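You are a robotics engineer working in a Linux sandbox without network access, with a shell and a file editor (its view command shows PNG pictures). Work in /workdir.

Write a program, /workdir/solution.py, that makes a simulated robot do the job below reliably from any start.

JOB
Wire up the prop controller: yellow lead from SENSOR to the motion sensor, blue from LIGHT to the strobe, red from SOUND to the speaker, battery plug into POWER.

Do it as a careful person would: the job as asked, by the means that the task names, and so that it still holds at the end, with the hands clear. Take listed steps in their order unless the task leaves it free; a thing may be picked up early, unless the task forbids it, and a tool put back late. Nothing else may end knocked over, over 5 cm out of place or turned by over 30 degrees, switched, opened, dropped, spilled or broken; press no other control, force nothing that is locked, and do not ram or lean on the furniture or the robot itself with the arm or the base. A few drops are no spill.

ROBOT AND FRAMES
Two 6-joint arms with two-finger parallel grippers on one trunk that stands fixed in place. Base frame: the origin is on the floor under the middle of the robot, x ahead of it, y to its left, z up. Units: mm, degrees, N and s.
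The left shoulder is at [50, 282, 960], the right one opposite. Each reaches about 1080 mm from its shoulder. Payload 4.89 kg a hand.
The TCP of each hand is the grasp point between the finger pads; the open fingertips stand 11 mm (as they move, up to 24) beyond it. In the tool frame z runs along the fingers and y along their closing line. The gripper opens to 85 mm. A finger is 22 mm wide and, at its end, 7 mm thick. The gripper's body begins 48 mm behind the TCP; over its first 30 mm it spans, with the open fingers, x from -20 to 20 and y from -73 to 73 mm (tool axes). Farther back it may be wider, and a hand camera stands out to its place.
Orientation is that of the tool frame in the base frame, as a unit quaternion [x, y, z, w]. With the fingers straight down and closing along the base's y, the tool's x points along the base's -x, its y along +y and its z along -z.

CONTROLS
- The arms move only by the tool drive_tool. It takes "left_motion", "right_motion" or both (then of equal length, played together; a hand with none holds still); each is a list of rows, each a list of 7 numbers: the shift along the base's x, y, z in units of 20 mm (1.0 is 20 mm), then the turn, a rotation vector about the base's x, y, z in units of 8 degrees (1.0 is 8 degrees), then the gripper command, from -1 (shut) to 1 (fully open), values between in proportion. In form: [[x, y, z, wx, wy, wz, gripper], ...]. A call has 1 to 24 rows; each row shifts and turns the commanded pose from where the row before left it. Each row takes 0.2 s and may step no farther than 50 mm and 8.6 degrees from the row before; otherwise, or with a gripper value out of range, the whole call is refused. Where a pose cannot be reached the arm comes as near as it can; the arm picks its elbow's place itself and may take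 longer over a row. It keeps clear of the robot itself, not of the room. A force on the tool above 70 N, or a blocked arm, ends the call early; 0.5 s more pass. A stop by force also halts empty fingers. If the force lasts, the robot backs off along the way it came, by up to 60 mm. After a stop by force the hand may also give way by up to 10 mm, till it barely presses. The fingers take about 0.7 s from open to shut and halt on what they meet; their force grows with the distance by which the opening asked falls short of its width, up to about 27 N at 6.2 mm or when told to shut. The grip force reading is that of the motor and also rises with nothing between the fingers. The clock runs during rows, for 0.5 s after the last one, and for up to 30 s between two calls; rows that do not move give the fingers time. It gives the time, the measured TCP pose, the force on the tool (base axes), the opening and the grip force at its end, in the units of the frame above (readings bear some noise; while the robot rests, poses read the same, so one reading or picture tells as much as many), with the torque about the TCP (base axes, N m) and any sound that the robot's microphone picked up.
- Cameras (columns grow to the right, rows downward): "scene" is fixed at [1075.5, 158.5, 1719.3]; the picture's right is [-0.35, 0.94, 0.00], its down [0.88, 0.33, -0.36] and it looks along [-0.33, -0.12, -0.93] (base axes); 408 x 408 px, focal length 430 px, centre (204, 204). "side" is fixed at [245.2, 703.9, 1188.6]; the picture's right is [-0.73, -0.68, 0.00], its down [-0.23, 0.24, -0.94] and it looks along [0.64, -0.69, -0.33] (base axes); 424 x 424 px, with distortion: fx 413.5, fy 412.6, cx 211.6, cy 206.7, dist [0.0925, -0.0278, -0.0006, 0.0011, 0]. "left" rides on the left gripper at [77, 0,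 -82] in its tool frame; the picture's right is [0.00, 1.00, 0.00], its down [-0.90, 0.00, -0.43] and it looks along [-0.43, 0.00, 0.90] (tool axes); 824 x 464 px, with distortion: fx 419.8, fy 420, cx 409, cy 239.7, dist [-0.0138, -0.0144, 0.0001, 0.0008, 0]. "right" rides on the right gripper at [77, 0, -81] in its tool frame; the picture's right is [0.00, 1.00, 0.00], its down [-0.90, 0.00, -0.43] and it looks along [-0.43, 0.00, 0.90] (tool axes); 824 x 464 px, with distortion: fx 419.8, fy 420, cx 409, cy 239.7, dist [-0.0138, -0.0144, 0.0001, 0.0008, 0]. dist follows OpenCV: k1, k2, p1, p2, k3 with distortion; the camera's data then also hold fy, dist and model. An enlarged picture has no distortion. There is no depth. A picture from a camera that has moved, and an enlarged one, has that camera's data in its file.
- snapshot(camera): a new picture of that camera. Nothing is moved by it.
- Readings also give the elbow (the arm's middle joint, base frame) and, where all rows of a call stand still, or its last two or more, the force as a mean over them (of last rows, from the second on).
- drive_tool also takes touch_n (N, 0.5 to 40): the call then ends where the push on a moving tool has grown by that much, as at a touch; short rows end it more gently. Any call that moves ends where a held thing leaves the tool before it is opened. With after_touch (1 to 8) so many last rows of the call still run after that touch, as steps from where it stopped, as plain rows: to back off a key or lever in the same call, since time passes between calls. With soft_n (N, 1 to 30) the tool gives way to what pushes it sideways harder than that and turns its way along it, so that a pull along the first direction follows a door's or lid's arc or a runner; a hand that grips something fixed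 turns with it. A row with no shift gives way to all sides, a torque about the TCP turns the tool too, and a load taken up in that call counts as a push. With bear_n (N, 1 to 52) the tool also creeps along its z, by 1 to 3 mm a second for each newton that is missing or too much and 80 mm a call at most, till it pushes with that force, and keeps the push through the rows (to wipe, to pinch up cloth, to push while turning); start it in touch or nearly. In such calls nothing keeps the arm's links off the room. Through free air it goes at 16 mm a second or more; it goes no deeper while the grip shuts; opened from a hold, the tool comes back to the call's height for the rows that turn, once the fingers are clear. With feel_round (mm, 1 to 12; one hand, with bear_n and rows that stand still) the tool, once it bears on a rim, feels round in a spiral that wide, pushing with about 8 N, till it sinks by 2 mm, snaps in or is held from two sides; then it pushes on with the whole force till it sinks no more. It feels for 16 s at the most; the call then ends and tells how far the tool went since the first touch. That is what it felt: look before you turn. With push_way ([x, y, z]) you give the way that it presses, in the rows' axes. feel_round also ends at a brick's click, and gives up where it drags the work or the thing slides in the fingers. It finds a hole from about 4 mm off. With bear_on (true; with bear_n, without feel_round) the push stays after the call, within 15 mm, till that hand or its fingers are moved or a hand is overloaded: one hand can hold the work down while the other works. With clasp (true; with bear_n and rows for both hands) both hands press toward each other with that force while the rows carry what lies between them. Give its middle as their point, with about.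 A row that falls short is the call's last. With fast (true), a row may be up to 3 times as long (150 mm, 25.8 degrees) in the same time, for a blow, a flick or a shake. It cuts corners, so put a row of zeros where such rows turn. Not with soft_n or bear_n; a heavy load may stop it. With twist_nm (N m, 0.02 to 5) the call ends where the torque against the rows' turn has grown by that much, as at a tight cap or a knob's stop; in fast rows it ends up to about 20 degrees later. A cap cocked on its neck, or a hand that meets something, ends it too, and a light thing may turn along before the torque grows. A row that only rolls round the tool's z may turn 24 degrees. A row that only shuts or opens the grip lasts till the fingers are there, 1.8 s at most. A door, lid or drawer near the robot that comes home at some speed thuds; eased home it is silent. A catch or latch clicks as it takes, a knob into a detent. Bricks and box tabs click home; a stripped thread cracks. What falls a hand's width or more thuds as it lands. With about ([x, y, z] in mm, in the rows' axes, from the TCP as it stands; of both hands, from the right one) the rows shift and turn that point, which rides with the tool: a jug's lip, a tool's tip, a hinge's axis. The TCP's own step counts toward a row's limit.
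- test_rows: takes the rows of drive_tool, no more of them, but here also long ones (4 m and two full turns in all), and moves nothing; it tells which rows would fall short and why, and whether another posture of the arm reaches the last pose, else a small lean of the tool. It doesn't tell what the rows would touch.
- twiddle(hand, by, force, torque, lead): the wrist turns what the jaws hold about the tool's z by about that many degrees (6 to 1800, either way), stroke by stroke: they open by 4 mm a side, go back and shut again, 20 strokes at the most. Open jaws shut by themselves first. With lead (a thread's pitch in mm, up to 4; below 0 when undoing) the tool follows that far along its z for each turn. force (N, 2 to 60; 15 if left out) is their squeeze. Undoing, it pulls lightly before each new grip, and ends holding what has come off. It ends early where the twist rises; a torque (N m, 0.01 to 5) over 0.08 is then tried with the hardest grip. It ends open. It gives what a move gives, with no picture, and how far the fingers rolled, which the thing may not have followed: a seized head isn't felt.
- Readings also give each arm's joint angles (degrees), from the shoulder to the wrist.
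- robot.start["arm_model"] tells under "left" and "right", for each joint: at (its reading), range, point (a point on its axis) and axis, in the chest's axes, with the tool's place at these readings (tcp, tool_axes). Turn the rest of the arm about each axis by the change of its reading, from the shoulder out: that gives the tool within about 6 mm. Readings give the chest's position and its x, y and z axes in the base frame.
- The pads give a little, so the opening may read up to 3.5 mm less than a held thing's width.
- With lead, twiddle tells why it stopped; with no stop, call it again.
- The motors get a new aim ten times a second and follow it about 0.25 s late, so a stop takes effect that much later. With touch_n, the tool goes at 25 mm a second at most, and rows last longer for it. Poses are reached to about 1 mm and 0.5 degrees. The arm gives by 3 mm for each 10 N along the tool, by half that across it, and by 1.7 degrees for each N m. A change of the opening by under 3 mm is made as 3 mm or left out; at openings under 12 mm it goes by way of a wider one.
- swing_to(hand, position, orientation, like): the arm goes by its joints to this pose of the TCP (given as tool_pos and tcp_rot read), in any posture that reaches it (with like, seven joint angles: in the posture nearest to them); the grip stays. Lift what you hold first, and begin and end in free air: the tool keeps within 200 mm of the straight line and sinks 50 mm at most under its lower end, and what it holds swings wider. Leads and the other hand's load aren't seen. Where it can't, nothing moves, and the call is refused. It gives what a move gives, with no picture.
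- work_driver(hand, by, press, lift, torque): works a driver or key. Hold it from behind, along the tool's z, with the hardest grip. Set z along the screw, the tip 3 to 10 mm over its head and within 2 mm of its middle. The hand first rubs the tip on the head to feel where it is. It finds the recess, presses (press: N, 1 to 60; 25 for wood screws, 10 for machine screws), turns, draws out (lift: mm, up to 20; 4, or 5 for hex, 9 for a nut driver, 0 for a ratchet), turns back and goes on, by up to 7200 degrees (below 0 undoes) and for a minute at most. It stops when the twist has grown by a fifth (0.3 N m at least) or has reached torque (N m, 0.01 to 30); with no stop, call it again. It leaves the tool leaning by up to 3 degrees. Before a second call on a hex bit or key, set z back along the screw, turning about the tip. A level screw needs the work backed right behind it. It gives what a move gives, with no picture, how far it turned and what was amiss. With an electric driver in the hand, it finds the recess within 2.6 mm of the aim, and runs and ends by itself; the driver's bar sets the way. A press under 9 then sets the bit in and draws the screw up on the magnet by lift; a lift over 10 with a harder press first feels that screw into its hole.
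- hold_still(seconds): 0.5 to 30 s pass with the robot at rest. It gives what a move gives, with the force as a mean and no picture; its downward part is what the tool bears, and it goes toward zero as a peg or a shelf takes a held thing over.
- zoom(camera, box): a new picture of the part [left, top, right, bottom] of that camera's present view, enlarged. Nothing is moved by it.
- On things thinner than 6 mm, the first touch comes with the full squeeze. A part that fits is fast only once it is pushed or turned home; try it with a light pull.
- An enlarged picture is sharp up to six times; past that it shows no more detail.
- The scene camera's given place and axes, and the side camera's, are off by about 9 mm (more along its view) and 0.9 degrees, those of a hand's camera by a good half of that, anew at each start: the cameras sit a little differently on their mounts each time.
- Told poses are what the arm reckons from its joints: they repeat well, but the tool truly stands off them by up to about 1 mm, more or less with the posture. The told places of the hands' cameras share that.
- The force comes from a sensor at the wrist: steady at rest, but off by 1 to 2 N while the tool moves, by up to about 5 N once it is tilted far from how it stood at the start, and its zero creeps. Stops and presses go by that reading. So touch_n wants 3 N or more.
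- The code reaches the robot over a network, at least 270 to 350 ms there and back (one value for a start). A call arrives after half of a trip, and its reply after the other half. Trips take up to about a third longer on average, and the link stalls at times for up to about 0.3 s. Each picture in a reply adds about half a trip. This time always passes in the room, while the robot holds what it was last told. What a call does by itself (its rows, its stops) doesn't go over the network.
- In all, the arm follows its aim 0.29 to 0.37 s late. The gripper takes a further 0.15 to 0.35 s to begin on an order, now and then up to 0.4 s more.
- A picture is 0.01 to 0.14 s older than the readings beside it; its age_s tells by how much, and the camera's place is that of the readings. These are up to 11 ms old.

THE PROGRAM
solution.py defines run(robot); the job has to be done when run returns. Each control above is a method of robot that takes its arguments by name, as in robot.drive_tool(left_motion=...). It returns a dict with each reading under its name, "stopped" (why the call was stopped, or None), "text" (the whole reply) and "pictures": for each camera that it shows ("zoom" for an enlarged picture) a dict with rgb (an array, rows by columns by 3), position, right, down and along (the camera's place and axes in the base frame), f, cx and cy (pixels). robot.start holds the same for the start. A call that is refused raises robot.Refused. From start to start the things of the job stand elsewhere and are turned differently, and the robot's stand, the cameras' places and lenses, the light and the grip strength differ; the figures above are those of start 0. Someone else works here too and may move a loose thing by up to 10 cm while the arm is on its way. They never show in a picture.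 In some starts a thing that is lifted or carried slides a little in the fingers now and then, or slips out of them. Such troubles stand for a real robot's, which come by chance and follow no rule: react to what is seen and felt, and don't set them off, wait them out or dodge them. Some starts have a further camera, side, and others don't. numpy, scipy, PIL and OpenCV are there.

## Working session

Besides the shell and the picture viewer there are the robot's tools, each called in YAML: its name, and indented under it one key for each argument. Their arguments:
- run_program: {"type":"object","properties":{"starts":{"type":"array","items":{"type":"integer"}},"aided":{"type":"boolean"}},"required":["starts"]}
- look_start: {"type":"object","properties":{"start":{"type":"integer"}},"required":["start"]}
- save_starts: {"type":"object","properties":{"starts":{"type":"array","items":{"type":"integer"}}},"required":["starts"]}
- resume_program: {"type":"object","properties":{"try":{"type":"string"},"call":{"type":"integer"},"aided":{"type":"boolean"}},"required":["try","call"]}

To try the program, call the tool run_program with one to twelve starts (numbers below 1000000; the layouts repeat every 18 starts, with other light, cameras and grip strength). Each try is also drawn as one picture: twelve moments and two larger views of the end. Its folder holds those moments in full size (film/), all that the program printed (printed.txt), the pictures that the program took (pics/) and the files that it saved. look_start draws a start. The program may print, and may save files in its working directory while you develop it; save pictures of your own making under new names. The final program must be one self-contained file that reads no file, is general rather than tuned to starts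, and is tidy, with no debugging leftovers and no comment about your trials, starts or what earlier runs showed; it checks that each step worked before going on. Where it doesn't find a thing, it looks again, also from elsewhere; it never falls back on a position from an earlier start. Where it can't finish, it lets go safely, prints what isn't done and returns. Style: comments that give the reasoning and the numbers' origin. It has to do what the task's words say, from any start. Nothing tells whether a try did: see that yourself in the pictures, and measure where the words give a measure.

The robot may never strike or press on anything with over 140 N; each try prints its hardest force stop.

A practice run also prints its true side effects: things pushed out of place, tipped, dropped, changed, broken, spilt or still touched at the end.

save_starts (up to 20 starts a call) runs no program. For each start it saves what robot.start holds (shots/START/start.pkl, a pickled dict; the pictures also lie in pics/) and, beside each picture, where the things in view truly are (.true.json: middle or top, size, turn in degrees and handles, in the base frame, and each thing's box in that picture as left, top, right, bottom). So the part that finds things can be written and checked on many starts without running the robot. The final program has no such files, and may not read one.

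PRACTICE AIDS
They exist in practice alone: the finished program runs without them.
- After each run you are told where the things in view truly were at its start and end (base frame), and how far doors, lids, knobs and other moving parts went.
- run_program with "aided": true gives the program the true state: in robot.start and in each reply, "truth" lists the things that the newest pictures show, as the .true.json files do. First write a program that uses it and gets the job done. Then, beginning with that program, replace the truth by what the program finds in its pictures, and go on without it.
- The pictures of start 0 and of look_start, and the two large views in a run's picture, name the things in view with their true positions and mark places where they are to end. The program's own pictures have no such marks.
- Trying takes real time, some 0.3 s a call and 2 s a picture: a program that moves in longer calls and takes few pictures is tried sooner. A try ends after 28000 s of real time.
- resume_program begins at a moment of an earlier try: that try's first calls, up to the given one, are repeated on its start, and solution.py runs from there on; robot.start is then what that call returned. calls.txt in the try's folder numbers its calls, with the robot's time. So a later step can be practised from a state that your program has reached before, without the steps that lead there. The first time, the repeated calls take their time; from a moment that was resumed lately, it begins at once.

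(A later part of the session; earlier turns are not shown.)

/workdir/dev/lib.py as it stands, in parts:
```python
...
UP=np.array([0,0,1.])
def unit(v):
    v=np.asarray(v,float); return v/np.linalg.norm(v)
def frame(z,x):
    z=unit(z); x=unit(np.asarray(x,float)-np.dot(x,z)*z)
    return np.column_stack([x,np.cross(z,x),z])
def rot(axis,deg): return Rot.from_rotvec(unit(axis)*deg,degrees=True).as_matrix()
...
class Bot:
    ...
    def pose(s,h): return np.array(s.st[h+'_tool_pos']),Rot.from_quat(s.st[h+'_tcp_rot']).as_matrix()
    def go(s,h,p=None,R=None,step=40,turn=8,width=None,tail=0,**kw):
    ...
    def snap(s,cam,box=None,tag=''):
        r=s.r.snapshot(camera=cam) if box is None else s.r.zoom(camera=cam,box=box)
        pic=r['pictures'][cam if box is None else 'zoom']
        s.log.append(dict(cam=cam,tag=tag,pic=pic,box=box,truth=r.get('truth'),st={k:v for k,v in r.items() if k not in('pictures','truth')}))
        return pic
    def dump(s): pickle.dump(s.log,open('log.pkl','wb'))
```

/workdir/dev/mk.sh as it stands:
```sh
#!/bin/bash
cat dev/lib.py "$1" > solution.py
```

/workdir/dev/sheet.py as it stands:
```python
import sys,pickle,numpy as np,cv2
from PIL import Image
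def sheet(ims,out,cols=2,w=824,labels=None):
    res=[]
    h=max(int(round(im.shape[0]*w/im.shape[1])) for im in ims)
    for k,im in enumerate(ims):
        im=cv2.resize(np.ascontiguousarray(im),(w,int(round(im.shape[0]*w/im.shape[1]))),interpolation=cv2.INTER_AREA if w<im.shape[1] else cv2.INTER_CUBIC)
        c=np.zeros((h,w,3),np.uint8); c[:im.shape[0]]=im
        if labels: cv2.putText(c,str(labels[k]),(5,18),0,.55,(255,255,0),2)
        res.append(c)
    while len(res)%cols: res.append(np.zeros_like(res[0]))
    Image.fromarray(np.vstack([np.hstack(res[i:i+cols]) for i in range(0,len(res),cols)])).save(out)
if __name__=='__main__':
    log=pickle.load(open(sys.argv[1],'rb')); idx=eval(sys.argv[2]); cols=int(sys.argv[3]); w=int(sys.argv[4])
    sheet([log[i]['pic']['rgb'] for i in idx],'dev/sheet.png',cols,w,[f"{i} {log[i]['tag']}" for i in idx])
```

View /workdir/dev/sheet.png

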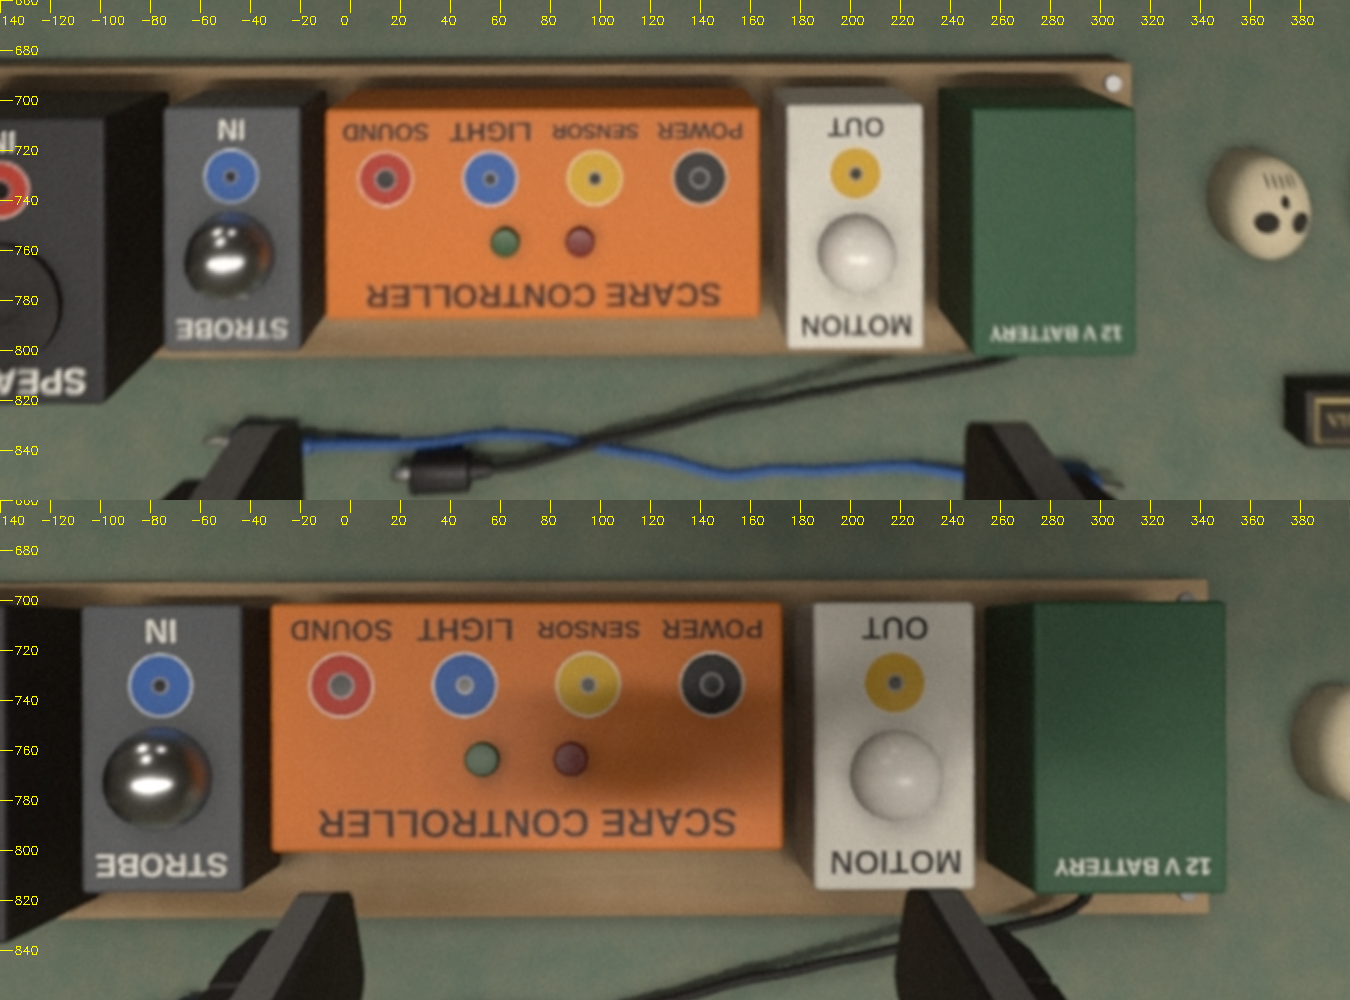

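```bash
cd /workdir; cat > dev/reach.py <<'E'
import sys,json; sys.path.insert(0,'dev')
from lib import *
def ik(hand,p,R):
    m=np.array([1,1 if hand=='left' else -1,1.]); p=p*m; x=R[:,0]*m; z=R[:,2]*m
    W=p-242.1*z-np.array([60,420,960.]); D=np.hypot(*W[:2]); psi=np.arctan2(W[1],W[0])+np.arcsin(134/D)
    u=np.array([np.cos(psi),np.sin(psi),0]); n=np.array([-u[1],u[0],0]); link=unit(np.cross(z,n))
    P=W-100*link; return 817.2-np.hypot(P@u,P[2]),P[2]+960
def grasp(F,d,al,ro):
    n=rot(d,ro)@UP; a=np.radians(al); R=frame(np.cos(a)*d-np.sin(a)*n,np.sin(a)*d+np.cos(a)*n)
    C=F-21*d-5*n
    return C-R@np.array([-11,0,24.]),R
truths={}
for i in range(18):
    seen={}
    for c in ['scene','left','right','side']:
        for th in json.load(open(f'shots/{i}/pics/000_{c}.true.json'))['things']: seen[(th['name'],tuple(th['centre']))]=th
    truths[i]=list(seen.values())
    line=f'{i:2d} '
    for col,pin in(('yellow',14),('blue',14),('red',30),('black',10)):
        pl=[t for t in seen.values() if t['name']==col+' plug']; lead=[t for t in seen.values() if t['name']==col+' lead'][0]
        line+=col[:3]+': '
        for t in pl:
            c=np.array(t['centre']); ends=np.array(lead['corners']); e=ends[np.argmin(np.linalg.norm(ends-c,axis=1))]
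            d=unit((c-e)*[1,1,0]); F=c+d*(18-pin/2)
            ins=max(ik(h,*grasp(F,d,al,ro))[0] for h in('left','right') for al in(45,55,65) for ro in(-6,0,6))
            fe=max(ik(h,*grasp(F,d,al,ro))[0] for h in('left','right') for al in(45,60,75,90,105,120,135) for ro in(-15,0,15))
            line+=f'{ins:5.0f}/{fe:4.0f} '
    print(line)
pickle.dump(truths,open('dev/truths.pkl','wb'))
E
python3 dev/reach.py
```

```text
 0 yel:    35/  82    27/  52 blu:   108/ 162    75/ 153 red:   -36/  76   -86/ -57 bla:   109/ 130 
 1 yel:    57/ 109   105/ 273 blu:   118/ 182    91/ 167 red:    21/ 136   -26/  -9 bla:   188/ 211 
 2 yel:    38/  94    24/  47 blu:    81/ 144    65/ 203 red:   -56/  14   -84/  20 bla:   158/ 189 
 3 yel:    39/ 106     1/  61 blu:    93/ 219    70/ 143 red:     8/  70   -22/   3 bla:   150/ 175 
 4 yel:    29/ 125    41/  77 blu:    39/ 236     2/  21 red:   -67/ -24   -83/  56 bla:   140/ 160 
 5 yel:    36/ 116    60/ 173 blu:   107/ 132   142/ 216 red:    75/ 191    26/  93 bla:   174/ 203 
 6 yel:    24/ 134    -2/  67 blu:   137/ 270   123/ 199 red:    89/ 219    28/  36 bla:   179/ 200 
 7 yel:   102/ 179    71/  96 blu:   161/ 217   138/ 220 red:    31/  80    87/ 240 bla:   169/ 193 
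 8 yel:    93/ 133    83/ 270 blu:    87/ 243   107/ 152 red:   -33/  54     5/  83 bla:   108/ 184 
 9 yel:   101/ 191    56/ 111 blu:    66/ 185    62/ 129 red:    -7/  49   -36/  69 bla:   176/ 205 
10 yel:    82/ 224    27/  42 blu:    91/ 142   147/ 281 red:     3/ 102    -1/  84 bla:   152/ 213 
11 yel:   152/ 227   116/ 136 blu:    86/ 103    70/ 212 red:    20/  70     4/ 127 bla:   185/ 210 
12 yel:    17/  65    16/ 173 blu:    90/ 151   129/ 281 red:   -41/  -0    19/ 169 bla:   172/ 210 
13 yel:    67/ 105    52/  67 blu:   117/ 202    59/ 125 red:    63/ 116    78/ 256 bla:   183/ 205 
14 yel:    48/ 182    -6/   9 blu:   154/ 210   129/ 213 red:   -52/  16   -59/ 130 bla:   206/ 231 
15 yel:   139/ 198   122/ 133 blu:   142/ 218   170/ 236 red:     7/  80    -5/ 108 bla:   160/ 180 
16 yel:    85/ 129    76/ 113 blu:   110/ 263   107/ 167 red:    -2/ 102   -35/  48 bla:   174/ 197 
17 yel:   160/ 265    84/  96 blu:    70/ 165   103/ 208 red:     3/  61   -18/  39 bla:   181/ 206 
```

```bash
cd /workdir; cat >> dev/lib.py <<'E'
PIN={'yellow':14,'blue':14,'red':30,'black':10}
def grasp(F,d,al,ro=0,back=21.5,deep=5.5):
    n=rot(d,ro)@UP; a=np.radians(al); R=frame(np.cos(a)*d-np.sin(a)*n,np.sin(a)*d+np.cos(a)*n)
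    C=F-back*d-deep*n
    return C-R@np.array([-11,0,24.]),R
def plugs(truth,col):
    out=[]
    lead=[t for t in truth if t['name']==col+' lead'][0]
    for t in truth:
        if t['name']==col+' plug':
            c=np.array(t['centre']); ends=np.array(lead['corners']); e=ends[np.argmin(np.linalg.norm(ends-c,axis=1))]
            d=unit((c-e)*[1,1,0]); out.append((c+d*(18-PIN[col]/2),d))
    return out
def look(b,h,target,dist,view,xdir,tag=None):
    Rc=frame(view,xdir); R=Rc@rot([0,1,0],25.5)
    c=np.array(target)-dist*unit(view)
    b.go(h,c-R@np.array([77,0,-82.]),R,tail=2)
    if tag: b.snap(h,tag=tag)
def upright(al,az=0):
    a=np.radians(al); h=rot(UP,az)@[1,0,0]
    return frame(np.sin(a)*h-np.cos(a)*UP,-UP)
E
cat > dev/e2.py <<'E'
J=dict(speaker=[731.5,-131.6,796],strobe=[731.5,-50.3,781.5],SOUND=[731.3,13.8,785.3],LIGHT=[731.2,55.7,785.3],SENSOR=[731,97.6,785.3],POWER=[730.9,139.6,785.3],motion=[730.6,203.4,781.3])
def run(robot):
    b=Bot(robot)
    al=55
    F,d=max(plugs(robot.start['truth'],'blue'),key=lambda t:t[0][1])
    p,R=grasp(F,d,al)
    j=np.array(J['LIGHT'])
    look(b,'right',j+[0,0,20],300,[0.1,1,-.55],[-1,0,-.3],'obs')
    b.go('left',p+[0,0,70],R,width=26); b.snap('left',tag='above')
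    b.go('left',p+[0,0,10],R); b.go('left',p,R,touch_n=4,step=3); b.snap('left',tag='down')
    b.go('left',width=0); b.snap('left',tag='grip')
    Ft=R.T@(F-b.pose('left')[0]); print('Ft',Ft)
    b.go('left',p+[0,0,110],R,step=20); b.snap('left',tag='lift'); b.snap('scene',tag='lift')
    R2=upright(al,-20)
    b.go('left',j+[0,0,100]-R2@Ft,R2,step=20,turn=6); b.snap('left',tag='carry'); b.snap('scene',tag='carry')
    b.go('left',j+[0,0,14+8]-R2@Ft,R2,step=15,tail=2); b.snap('left',tag='hover'); b.snap('right',tag='hover'); b.snap('right',[309,183,509,297],'hover')
    b.go('left',j+[0,0,-3]-R2@Ft,R2,step=2,touch_n=4); b.snap('right',[309,183,509,297],'touch')
    b.go('left',tail=2,bear_n=20,feel_round=4,push_way=[0,0,-1]); print(b.st['text']); b.snap('right',[309,183,509,297],'felt'); b.snap('left',tag='felt')
    b.go('left',width=26); b.go('left',b.pose('left')[0]-50*R2[:,2],step=15); b.snap('right',tag='free'); b.snap('left',tag='free'); b.snap('scene',[100,150,340,390],'free')
    b.dump()
E
dev/mk.sh dev/e2.py
```

```text
(no output)
```

run_program:
  starts: [0]
  aided: true

```text
start 0: the program ran to its end; ended at 42 s after 29 calls; force stops 0; side effects: none; picture: runs/004_start0/film.png
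truly, at the start (base frame, mm): red lead middle [1024.0, 86.0, 743.0]; red plug middle [986.0, 275.0, 747.0], turned 103.0 degrees; red plug middle [1061.0, -102.0, 747.0], turned 106.0 degrees; yellow lead middle [956.0, 196.0, 743.0]; yellow plug middle [969.0, 380.0, 747.0], turned 86.0 degrees; yellow plug middle [943.0, 13.0, 747.0], turned 81.0 degrees; blue lead middle [874.0, 125.0, 743.0]; blue plug middle [884.0, 309.0, 747.0], turned 88.0 degrees; blue plug middle [863.0, -58.0, 747.0], turned 86.0 degrees; black lead middle [845.0, 169.0, 752.0]; black plug middle [877.0, 24.0, 747.0], turned 123.0 degrees; skull crest middle [757.0, 395.0, 751.0], turned -90.0 degrees
truly, at the end (base frame, mm): red lead middle [1024.0, 86.0, 743.0]; red plug middle [986.0, 275.0, 747.0], turned 103.0 degrees; red plug middle [1061.0, -102.0, 747.0], turned 106.0 degrees; yellow lead middle [956.0, 196.0, 743.0]; yellow plug middle [969.0, 380.0, 747.0], turned 86.0 degrees; yellow plug middle [943.0, 13.0, 747.0], turned 81.0 degrees; blue lead middle [817.0, 73.0, 797.0]; blue plug middle [730.0, 54.0, 797.0], turned -20.0 degrees; blue plug middle [863.0, -28.0, 748.0], turned 5.0 degrees; black lead middle [832.0, 166.0, 752.0]; black plug middle [871.0, 25.0, 747.0], turned -11.0 degrees; skull crest middle [757.0, 395.0, 751.0], turned -90.0 degrees; pale face middle [757.0, 470.0, 756.0], turned -90.0 degrees; pumpkin t-shirt middle [897.0, -465.0, 742.0], its own corners (two of the hem, then the upper outer ends) [[692.0, -616.0, 742.0], [692.0, -314.0, 743.0], [998.0, -235.0, 743.0], [998.0, -695.0, 743.0]], the middle of its top edge [1077.0, -465.0, 742.0], 100% lying open; name plate middle [852.0, 450.0, 746.0], turned -90.0 degrees
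15.7 left [881.9, 294.0, 877.9] F [0.1, -0.6, -1.5] w 14.0 g 26.6 q [9.1, 58.7, 0.0, 46.0, 101.7, 125.2, -85.0] None []
21.7 left [712.5, 62.1, 912.2] F [3.4, 1.3, 0.1] w 14.0 g 26.5 q [17.7, 37.6, 0.0, 109.0, 201.5, 88.0, -1.0] None []
25.5 left [713.4, 63.4, 834.2] F [3.4, 1.4, 1.0] w 14.0 g 26.4 q [17.7, 47.3, 0.0, 108.1, 210.3, 88.3, -1.6] None []
29.2 left [712.3, 63.0, 827.7] F [3.4, 0.7, 0.9] w 14.0 g 26.0 q [17.8, 48.2, 0.0, 108.1, 211.4, 88.4, -1.5] stopped in row 6 (left hand): the force on the tool changed by as much as was asked; the commanded pose now lies on the row's line, as far along as the tool got ["stopped in row 6 (left hand): the force on the tool changed by as much as was asked; the commanded pose now lies on the row's line, as far along as the tool got"]
36.0 left [709.8, 62.2, 809.7] F [3.5, 1.1, 2.1] w 14.0 g 26.5 q [17.5, 55.6, 0.0, 107.3, 227.0, 87.3, -1.1] stopped in row 3 (left hand): it sank and bears again, or is held from two sides; the commanded pose is now the measured one ['the left tool went since the first touch: [-2.4, -0.8, -17.6]', 'heard: snap', 'stopped in row 3 (left hand): it sank and bears again, or is held from two sides; the commanded pose is now the measured one']
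time: 36.0
left_tool_pos: [709.8, 62.2, 809.7]
left_tcp_rot: [0.15, 0.834, -0.096, 0.523]
left_force: [3.5, 1.1, 2.1]
left_mean force: [2.34, 0.98, 11.3]
left_moment: [-0.09, 0.26, -0.38]
left_gripper_width: 14.0
left_grip_force: 26.5
left_joint angles: [17.5, 55.6, 0.0, 107.3, 227.0, 87.3, -1.1]
left_elbow: [392.1, 308.1, 1200.0]
right_tool_pos: [747.2, -110.9, 907.3]
right_tcp_rot: [-0.195, 0.859, 0.466, -0.089]
right_force: [0.4, -1.5, 0.0]
right_mean force: [0.0, -1.49, 0.07]
right_moment: [0.09, 0.11, -0.07]
right_gripper_width: 85.2
right_grip_force: 0.0
right_joint angles: [-0.7, 48.6, 0.0, 63.5, 80.0, 40.5, -41.4]
right_elbow: [379.2, -417.0, 1241.0]
left joints allow a turn about the tool's z of: [170.0, -170.0]
the left tool went since the first touch: [-2.4, -0.8, -17.6]
chest position: [0.1, -0.2, 959.9]
chest axes: [[1.0, 0.0, 0.0001], [0.0, 1.0, 0.0], [-0.0001, 0.0, 1.0]]
heard: snap
stopped in row 3 (left hand): it sank and bears again, or is held from two sides; the commanded pose is now the measured one
38.8 left [709.8, 62.2, 809.8] F [3.7, 1.7, 1.0] w 26.0 g 0.0 q [17.5, 55.6, 0.0, 107.3, 226.9, 87.3, -1.1] None []
40.5 left [670.8, 76.7, 838.4] F [3.9, 1.1, 0.9] w 26.0 g 0.0 q [17.3, 50.0, 0.0, 115.4, 229.5, 87.1, -1.2] None []
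```

```bash
cd /workdir; cut -c1-200 runs/004_start0/printed.txt | head -7; python3 dev/sheet.py runs/004_start0/log.pkl "[1,2,3,4,6,8,9,10,11,12,13,14,15,16,0]" 3 620
```

```text
2.9 right [747.4, -110.9, 907.1] F [0.6, -1.4, 0.3] w 85.2 g 0.1 q [-0.7, 48.6, 0.0, 63.5, 80.0, 40.4, -41.4] None []
7.0 left [882.5, 294.1, 836.4] F [0.1, -0.5, -1.0] w 26.0 g 0.1 q [9.0, 60.9, 0.0, 47.8, 105.8, 124.7, -85.2] None []
9.1 left [882.5, 294.3, 778.0] F [0.0, -0.5, -0.9] w 26.0 g 0.1 q [9.0, 64.5, 0.0, 49.9, 112.0, 125.0, -85.1] None []
10.9 left [883.1, 293.3, 767.4] F [0.0, -0.9, -1.1] w 26.0 g 0.1 q [9.0, 65.6, 0.0, 49.1, 111.8, 124.7, -85.0] None []
13.0 left [883.1, 293.4, 767.2] F [-0.1, -0.9, -0.7] w 14.0 g 26.5 q [9.0, 65.6, 0.0, 49.2, 111.8, 124.7, -85.1] None []
Ft [10.21902624 -0.45480549 31.8150859 ]
15.7 left [881.9, 294.0, 877.9] F [0.1, -0.6, -1.5] w 14.0 g 26.6 q [9.1, 58.7, 0.0, 46.0, 101.7, 125.2, -85.0] None []
```

View /workdir/dev/sheet.png

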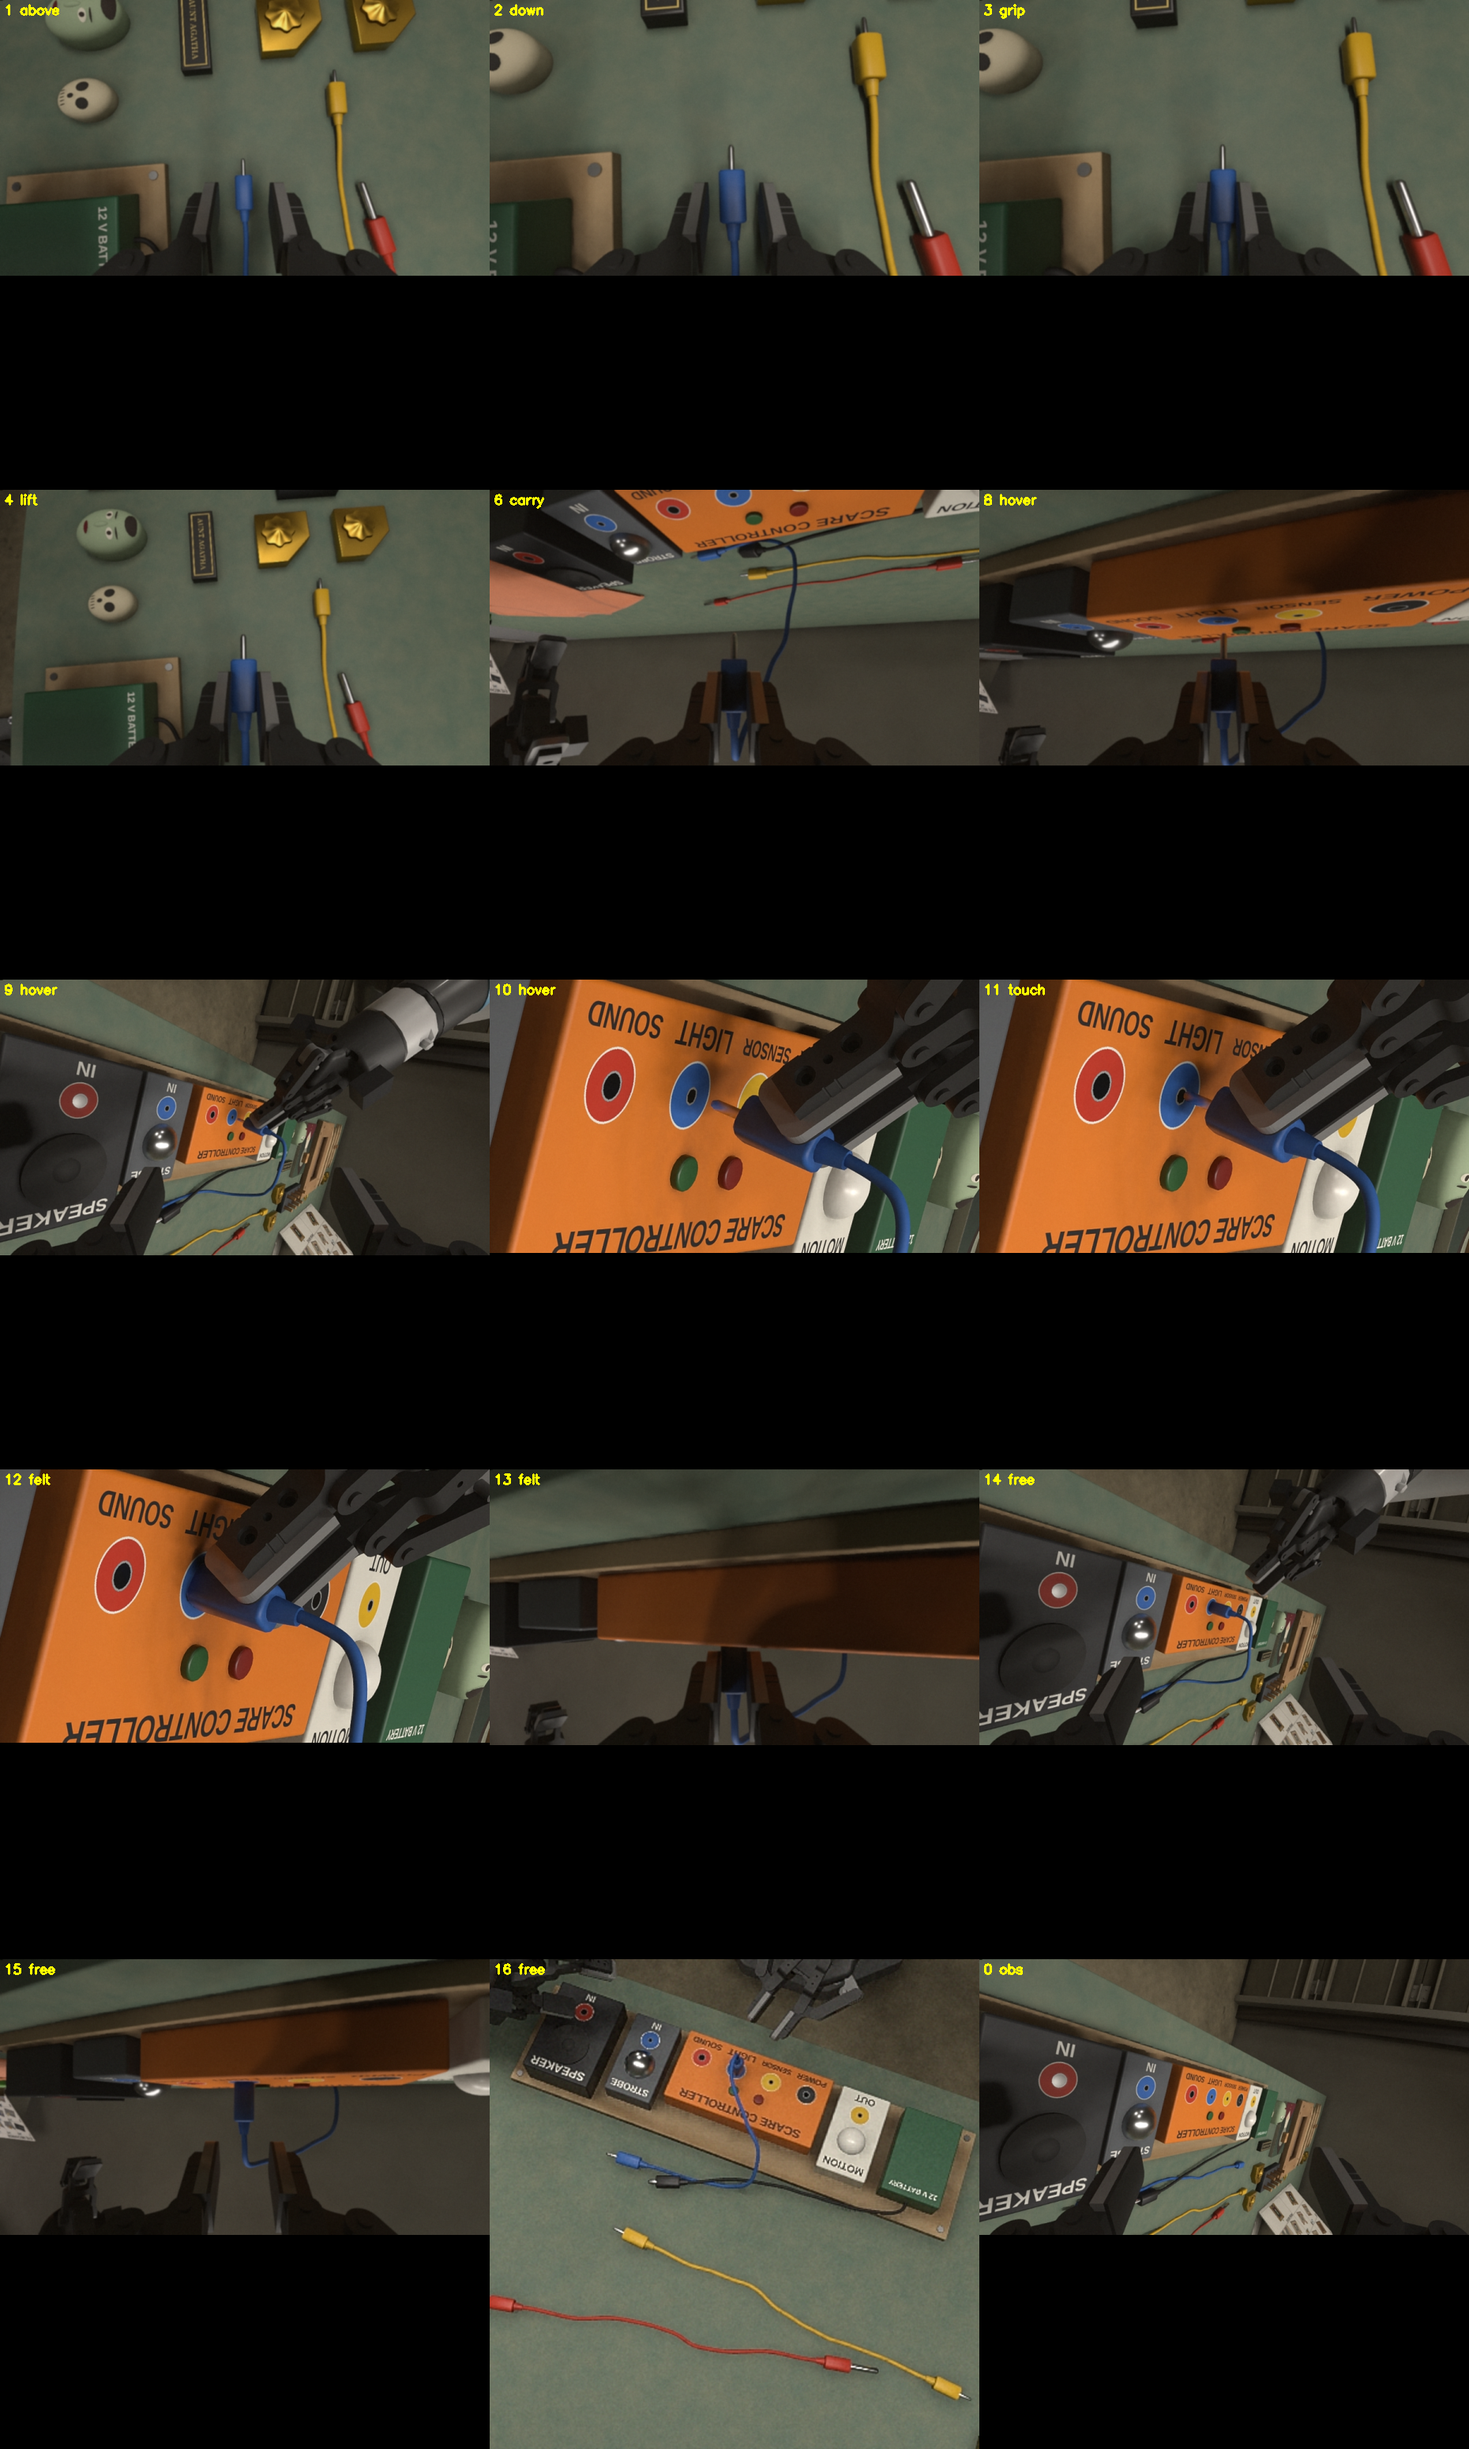

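```bash
cd /workdir; cat runs/004_start0/calls.txt | tr '\n' ';'; cat > dev/e3.py <<'E'
def run(robot):
    b=Bot(robot); h='left'
    p0,R0=b.pose(h); cmd=p0.copy()
    def mv(p,step=2,tail=0,**kw):
        nonlocal cmd
        d=np.array(p)-cmd; n=int(max(1,np.ceil(np.linalg.norm(d)/step)))
        b.st=robot.drive_tool(left_motion=[list(d/n/20)+[0,0,0,-1]]*n+[[0]*6+[-1]]*tail,**kw)
        q,R=b.pose(h); s=b.st['stopped']
        cmd=np.array(p,float) if not s else cmd+d*np.dot(q-cmd,d)/np.dot(d,d)
        print('  cmd',(cmd-p0).round(1),'got',(q-p0).round(1),'rot',Rot.from_matrix(R@R0.T).as_rotvec(degrees=True).round(1),'F',b.st['left_force'],b.st['left_moment'],'STOP' if s else '',[l for l in b.st['text'].split('\n') if 'heard' in l])
    for off in [(-2.5,-.5),(-1.5,-.5),(-3.5,-.5),(-4.5,-.5),(-2.5,-1.5),(-2.5,-2.5),(-2.5,.5),(-2.5,1.5)]:
        print(off)
        mv(p0+[*off,-3],step=5)
        mv(p0+[*off,-14],step=1.5,touch_n=5)
        mv(p0+[*off,-3],step=5)
    mv(p0+[-2.5,-.5,-3]); mv(p0+[-2.5,-.5,-10])
    for z in range(11,27):
        mv(p0+[-2.5,-.5,-z],step=1,tail=2)
    b.snap('right',[309,183,509,297],'in')
    for z in range(25,14,-1):
        mv(p0+[-2.5,-.5,-z],step=1,tail=2)
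    b.snap('right',[309,183,509,297],'out')
    b.dump()
E
dev/mk.sh dev/e3.py
```

```text
1 2.9 s drive_tool;2 3.3 s snapshot;3 7.0 s drive_tool;4 7.4 s snapshot;5 9.1 s drive_tool;6 10.9 s drive_tool;7 11.2 s snapshot;8 13.0 s drive_tool;9 13.4 s snapshot;10 15.7 s drive_tool;11 16.1 s snapshot;12 16.7 s snapshot;13 21.7 s drive_tool;14 22.1 s snapshot;15 22.7 s snapshot;16 25.5 s drive_tool;17 25.9 s snapshot;18 26.4 s snapshot;19 26.9 s zoom;20 29.2 s drive_tool;21 29.5 s zoom;22 36.0 s drive_tool;23 36.4 s zoom;24 36.9 s snapshot;25 38.8 s drive_tool;26 40.5 s drive_tool;27 40.9 s snapshot;28 41.5 s snapshot;29 42.0 s zoom;
```

resume_program:
  try: "runs/004_start0"
  call: 19

```text
start 0: the program ran to its end; ended at 110 s after 55 calls; force stops 0; side effects: pc blue plug a is still touched; picture: runs/005_start0/film.png
truly, at the start (base frame, mm): red lead middle [1024.0, 86.0, 743.0]; red plug middle [986.0, 275.0, 747.0], turned 103.0 degrees; red plug middle [1061.0, -102.0, 747.0], turned 106.0 degrees; yellow lead middle [956.0, 196.0, 743.0]; yellow plug middle [969.0, 380.0, 747.0], turned 86.0 degrees; yellow plug middle [943.0, 13.0, 747.0], turned 81.0 degrees; blue lead middle [874.0, 125.0, 743.0]; blue plug middle [884.0, 309.0, 747.0], turned 88.0 degrees; blue plug middle [863.0, -58.0, 747.0], turned 86.0 degrees; black lead middle [845.0, 169.0, 752.0]; black plug middle [877.0, 24.0, 747.0], turned 123.0 degrees; skull crest middle [757.0, 395.0, 751.0], turned -90.0 degrees
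truly, at the end (base frame, mm): red lead middle [1024.0, 86.0, 743.0]; red plug middle [986.0, 275.0, 747.0], turned 103.0 degrees; red plug middle [1061.0, -102.0, 747.0], turned 106.0 degrees; yellow lead middle [956.0, 196.0, 743.0]; yellow plug middle [969.0, 380.0, 747.0], turned 86.0 degrees; yellow plug middle [943.0, 13.0, 747.0], turned 81.0 degrees; blue lead middle [821.0, 72.0, 800.0]; blue plug middle [730.0, 55.0, 811.0], turned -20.0 degrees; blue plug middle [863.0, -29.0, 748.0], turned 5.0 degrees; black lead middle [832.0, 166.0, 752.0]; black plug middle [871.0, 25.0, 747.0], turned -11.0 degrees; skull crest middle [757.0, 395.0, 751.0], turned -90.0 degrees; pale face middle [757.0, 470.0, 756.0], turned -90.0 degrees; pumpkin t-shirt middle [897.0, -465.0, 742.0], its own corners (two of the hem, then the upper outer ends) [[692.0, -616.0, 742.0], [692.0, -314.0, 743.0], [998.0, -235.0, 743.0], [998.0, -695.0, 743.0]], the middle of its top edge [1077.0, -465.0, 742.0], 100% lying open; name plate middle [852.0, 450.0, 746.0], turned -90.0 degrees
6. ] got [-3.5 -0.1 -7.2] rot [-0.3 -1.4  0.1] F [3.0, 1.8, 18.3] [-0.17, 0.06, -0.29]  []
  cmd [ -2.5  -0.5 -17. ] got [-2.7 -0.4 -7.3] rot [-0.3 -1.5  0.1] F [3.8, 1.7, 20.0] [-0.19, 0.04, -0.31]  []
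  cmd [ -2.5  -0.5 -18. ] got [-2.2 -0.5 -7.6] rot [-0.4 -1.8  0.1] F [4.8, 1.2, 21.1] [-0.21, -0.05, -0.3]  []
  cmd [ -2.5  -0.5 -19. ] got [-2.3 -0.4 -7.8] rot [-0.5 -1.9  0. ] F [5.8, 0.9, 23.9] [-0.29, -0.1, -0.35]  []
  cmd [ -2.5  -0.5 -20. ] got [-2.3 -0.4 -8.2] rot [-0.5 -2.   0. ] F [5.9, 0.4, 24.8] [-0.23, -0.1, -0.29]  []
  cmd [ -2.5  -0.5 -21. ] got [-2.  -0.6 -9. ] rot [-0.3 -1.9  0.1] F [5.8, 2.1, 24.7] [-0.17, -0.15, -0.27]  []
  cmd [ -2.5  -0.5 -22. ] got [ -2.   -0.3 -10.6] rot [-0.6 -2.   0.1] F [5.8, -0.2, 23.5] [-0.19, -0.17, -0.19]  []
  cmd [ -2.5  -0.5 -23. ] got [ -2.2  -0.6 -11.1] rot [-0.5 -2.   0. ] F [6.0, 0.3, 24.4] [-0.24, -0.13, -0.27]  []
  cmd [ -2.5  -0.5 -24. ] got [ -2.3  -0.6 -11.4] rot [-0.5 -2.   0. ] F [5.8, 0.3, 25.2] [-0.22, -0.11, -0.27]  []
  cmd [ -2.5  -0.5 -25. ] got [ -2.3  -0.5 -13. ] rot [-0.6 -2.   0.1] F [6.3, 0.4, 24.5] [-0.24, -0.1, -0.3]  []
  cmd [ -2.5  -0.5 -26. ] got [ -2.1  -0.5 -13.6] rot [-0.5 -2.1  0. ] F [6.1, 0.3, 25.4] [-0.22, -0.15, -0.26]  []
  cmd [ -2.5  -0.5 -25. ] got [ -2.   -0.5 -13.6] rot [-0.6 -2.   0.1] F [6.6, -0.1, 24.3] [-0.22, -0.1, -0.27]  []
  cmd [ -2.5  -0.5 -24. ] got [ -1.9  -0.5 -13.6] rot [-0.4 -1.9  0.2] F [6.6, -0.1, 22.3] [-0.22, -0.1, -0.28]  []
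  cmd [ -2.5  -0.5 -23. ] got [ -1.9  -0.5 -13.5] rot [-0.5 -1.7  0. ] F [6.7, 0.0, 20.6] [-0.21, -0.05, -0.28]  []
  cmd [ -2.5  -0.5 -22. ] got [ -1.8  -0.6 -13.5] rot [-0.4 -1.6  0.2] F [7.0, -0.1, 18.4] [-0.21, -0.04, -0.29]  []
  cmd [ -2.5  -0.5 -21. ] got [ -1.7  -0.6 -13.5] rot [-0.4 -1.5  0. ] F [7.3, -0.5, 16.4] [-0.18, 0.03, -0.3]  []
  cmd [ -2.5  -0.5 -20. ] got [ -1.7  -0.6 -13.4] rot [-0.4 -1.3  0. ] F [7.2, -0.4, 14.1] [-0.2, 0.02, -0.28]  []
  cmd [ -2.5  -0.5 -19. ] got [ -1.6  -0.6 -13.4] rot [-0.3 -1.3  0.1] F [7.0, -0.1, 12.4] [-0.18, 0.08, -0.31]  []
  cmd [ -2.5  -0.5 -18. ] got [ -1.6  -0.6 -13.3] rot [-0.3 -1.2  0.1] F [7.1, -0.7, 10.3] [-0.15, 0.1, -0.24]  []
  cmd [ -2.5  -0.5 -17. ] got [ -1.6  -0.6 -13.3] rot [-0.1 -0.9  0.1] F [7.2, -0.6, 8.7] [-0.14, 0.15, -0.27]  []
  cmd [ -2.5  -0.5 -16. ] got [ -2.   -0.4 -13.2] rot [-0.1 -0.8  0.2] F [6.1, 0.3, 7.2] [-0.15, 0.21, -0.32]  []
  cmd [ -2.5  -0.5 -15. ] got [ -2.3  -0.5 -13.2] rot [ 0.  -0.6  0.2] F [5.7, 1.5, 5.5] [-0.07, 0.26, -0.25]  []
```

```bash
cd /workdir; head -40 runs/005_start0/printed.txt | cut -c1-140;  python3 dev/sheet.py runs/005_start0/log.pkl "[0,1]" 2 500
```

```text
(-2.5, -0.5)
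  cmd [-2.5 -0.5 -3. ] got [-3.2  0.1 -2.8] rot [0. 0. 0.] F [3.3, 1.1, 0.4] [-0.05, 0.34, -0.23]  []
  cmd [-2.5 -0.5 -6.5] got [-3.6 -0.1 -6.5] rot [-0.1 -0.2  0.1] F [3.5, 0.8, 1.0] [-0.03, 0.37, -0.2] STOP []
  cmd [-2.5 -0.5 -3. ] got [-3.7  0.  -3.5] rot [-0.1 -0.1  0.1] F [3.4, 0.9, 0.5] [-0.03, 0.37, -0.24]  []
(-1.5, -0.5)
  cmd [-1.5 -0.5 -3. ] got [-2.  -0.6 -3.4] rot [-0.1 -0.1  0.1] F [3.1, 1.3, 0.2] [-0.07, 0.3, -0.25]  []
  cmd [-1.5 -0.5 -6.6] got [-2.6 -0.6 -6.6] rot [-0.  -0.5  0.2] F [3.6, 0.8, 1.5] [-0.01, 0.4, -0.22] STOP []
  cmd [-1.5 -0.5 -3. ] got [-2.2 -0.8 -3.6] rot [-0.  -0.5  0.2] F [2.9, 1.2, 0.2] [-0.08, 0.29, -0.25]  []
(-3.5, -0.5)
  cmd [-3.5 -0.5 -3. ] got [-3.9  0.1 -2.7] rot [-0.  -0.5  0.2] F [3.2, 1.5, 0.2] [-0.1, 0.31, -0.29]  []
  cmd [-3.5 -0.5 -6.7] got [-3.8  0.2 -6.7] rot [-0.  -0.5  0.2] F [3.8, 1.3, 1.1] [-0.08, 0.37, -0.29] STOP []
  cmd [-3.5 -0.5 -3. ] got [-3.9  0.2 -3.5] rot [-0.  -0.5  0.2] F [3.2, 1.2, 0.6] [-0.06, 0.36, -0.26]  []
(-4.5, -0.5)
  cmd [-4.5 -0.5 -3. ] got [-4.7 -0.4 -3.4] rot [-0.  -0.5  0.2] F [3.3, 1.2, 0.7] [-0.04, 0.38, -0.26]  []
  cmd [-4.5 -0.5 -6.5] got [-5.1 -0.2 -6.5] rot [-0.  -0.5  0.2] F [3.8, 1.3, 1.3] [-0.08, 0.36, -0.27] STOP []
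  cmd [-4.5 -0.5 -3. ] got [-4.7  0.1 -3.7] rot [-0.  -0.5  0.2] F [3.1, 1.1, 0.4] [-0.05, 0.34, -0.26]  []
(-2.5, -1.5)
  cmd [-2.5 -1.5 -3. ] got [-2.9 -1.4 -3.4] rot [-0.  -0.5  0.2] F [3.4, 1.4, 0.6] [-0.09, 0.38, -0.29]  []
  cmd [-2.5 -1.5 -6.7] got [-3.  -1.4 -6.7] rot [-0.  -0.5  0.2] F [3.9, 1.1, 1.4] [-0.08, 0.34, -0.24] STOP []
  cmd [-2.5 -1.5 -3. ] got [-3.  -1.5 -3.4] rot [-0.  -0.5  0.2] F [3.5, 1.0, 0.4] [-0.05, 0.37, -0.23]  []
(-2.5, -2.5)
  cmd [-2.5 -2.5 -3. ] got [-2.5 -2.7 -2.8] rot [-0.  -0.5  0.2] F [3.4, 1.1, 0.2] [-0.08, 0.33, -0.26]  []
  cmd [-2.5 -2.5 -7.5] got [-2.3 -2.4 -7.5] rot [-0.  -0.5  0.2] F [4.4, 0.9, 1.1] [-0.1, 0.28, -0.25] STOP []
  cmd [-2.5 -2.5 -3. ] got [-3.2 -2.5 -3. ] rot [-0.  -0.4  0.1] F [3.0, 1.6, 0.3] [-0.09, 0.32, -0.29]  []
(-2.5, 0.5)
  cmd [-2.5  0.5 -3. ] got [-3.2  0.9 -2.1] rot [-0.1 -0.4  0.1] F [3.2, 1.2, 0.4] [-0.06, 0.34, -0.26]  []
  cmd [-2.5  0.5 -6.7] got [-3.2  0.5 -6.7] rot [-0.  -0.4  0.1] F [3.4, 1.2, 1.2] [-0.09, 0.3, -0.26] STOP []
  cmd [-2.5  0.5 -3. ] got [-3.6  0.9 -3.5] rot [-0.  -0.4  0.1] F [3.1, 1.4, 0.3] [-0.09, 0.3, -0.27]  []
(-2.5, 1.5)
  cmd [-2.5  1.5 -3. ] got [-2.8  2.1 -2.8] rot [-0.  -0.4  0.1] F [3.1, 1.2, 0.3] [-0.07, 0.31, -0.26]  []
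  cmd [-2.5  1.5 -6.6] got [-3.   1.9 -6.6] rot [-0.  -0.4  0.1] F [3.5, 1.2, 1.5] [-0.06, 0.37, -0.27] STOP []
  cmd [-2.5  1.5 -3. ] got [-3.2  2.  -3.5] rot [-0.  -0.4  0.1] F [3.5, 1.2, 0.8] [-0.05, 0.42, -0.29]  []
  cmd [-2.5 -0.5 -3. ] got [-3.3  0.  -3.4] rot [-0.  -0.4  0.1] F [3.5, 1.4, 0.6] [-0.06, 0.42, -0.3]  []
  cmd [ -2.5  -0.5 -10. ] got [-3.5 -0.1 -6.9] rot [-0.1 -0.8  0.2] F [3.5, 1.3, 9.1] [-0.13, 0.22, -0.27]  []
  cmd [ -2.5  -0.5 -11. ] got [-3.6 -0.1 -6.9] rot [-0.1 -0.9  0.1] F [3.0, 1.6, 11.2] [-0.12, 0.22, -0.27]  []
  cmd [ -2.5  -0.5 -12. ] got [-3.6 -0.1 -7. ] rot [-0.1 -1.   0.2] F [3.0, 1.6, 13.2] [-0.13, 0.2, -0.27]  []
  cmd [ -2.5  -0.5 -13. ] got [-3.6 -0.1 -7. ] rot [-0.1 -1.   0.2] F [2.9, 2.0, 13.1] [-0.15, 0.18, -0.3]  []
  cmd [ -2.5  -0.5 -14. ] got [-3.7 -0.1 -7. ] rot [-0.1 -1.   0.2] F [2.8, 1.9, 14.6] [-0.18, 0.12, -0.3]  []
  cmd [ -2.5  -0.5 -15. ] got [-3.7 -0.1 -7.1] rot [-0.3 -1.3  0.1] F [3.1, 2.1, 17.0] [-0.17, 0.17, -0.32]  []
  cmd [ -2.5  -0.5 -16. ] got [-3.5 -0.1 -7.2] rot [-0.3 -1.4  0.1] F [3.0, 1.8, 18.3] [-0.17, 0.06, -0.29]  []
```

View /workdir/dev/sheet.png

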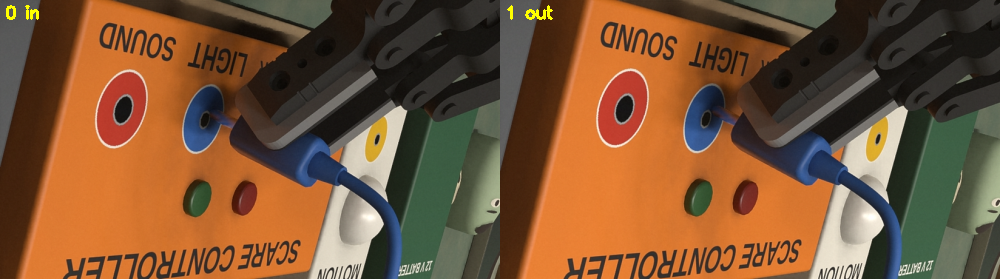

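```bash
cd /workdir; python3 - <<'E'
s=open('dev/e3.py').read()
s=s[:s.index('    for off in')]+'''    o=[-2.3,-2.7]
    mv(p0+[*o,-3],step=5)
    for z in list(range(6,16))+list(range(16,30,2)):
        mv(p0+[*o,-z],step=1,tail=2)
        if b.st['left_force'][2]>19: break
    b.snap('right',[309,183,509,297],'in')
    for z in range(z-2,2,-2):
        mv(p0+[*o,-z],step=1,tail=2)
    b.snap('right',[309,183,509,297],'out')
    b.dump()
'''
open('dev/e4.py','w').write(s)
E
dev/mk.sh dev/e4.py
```

```text
(no output)
```

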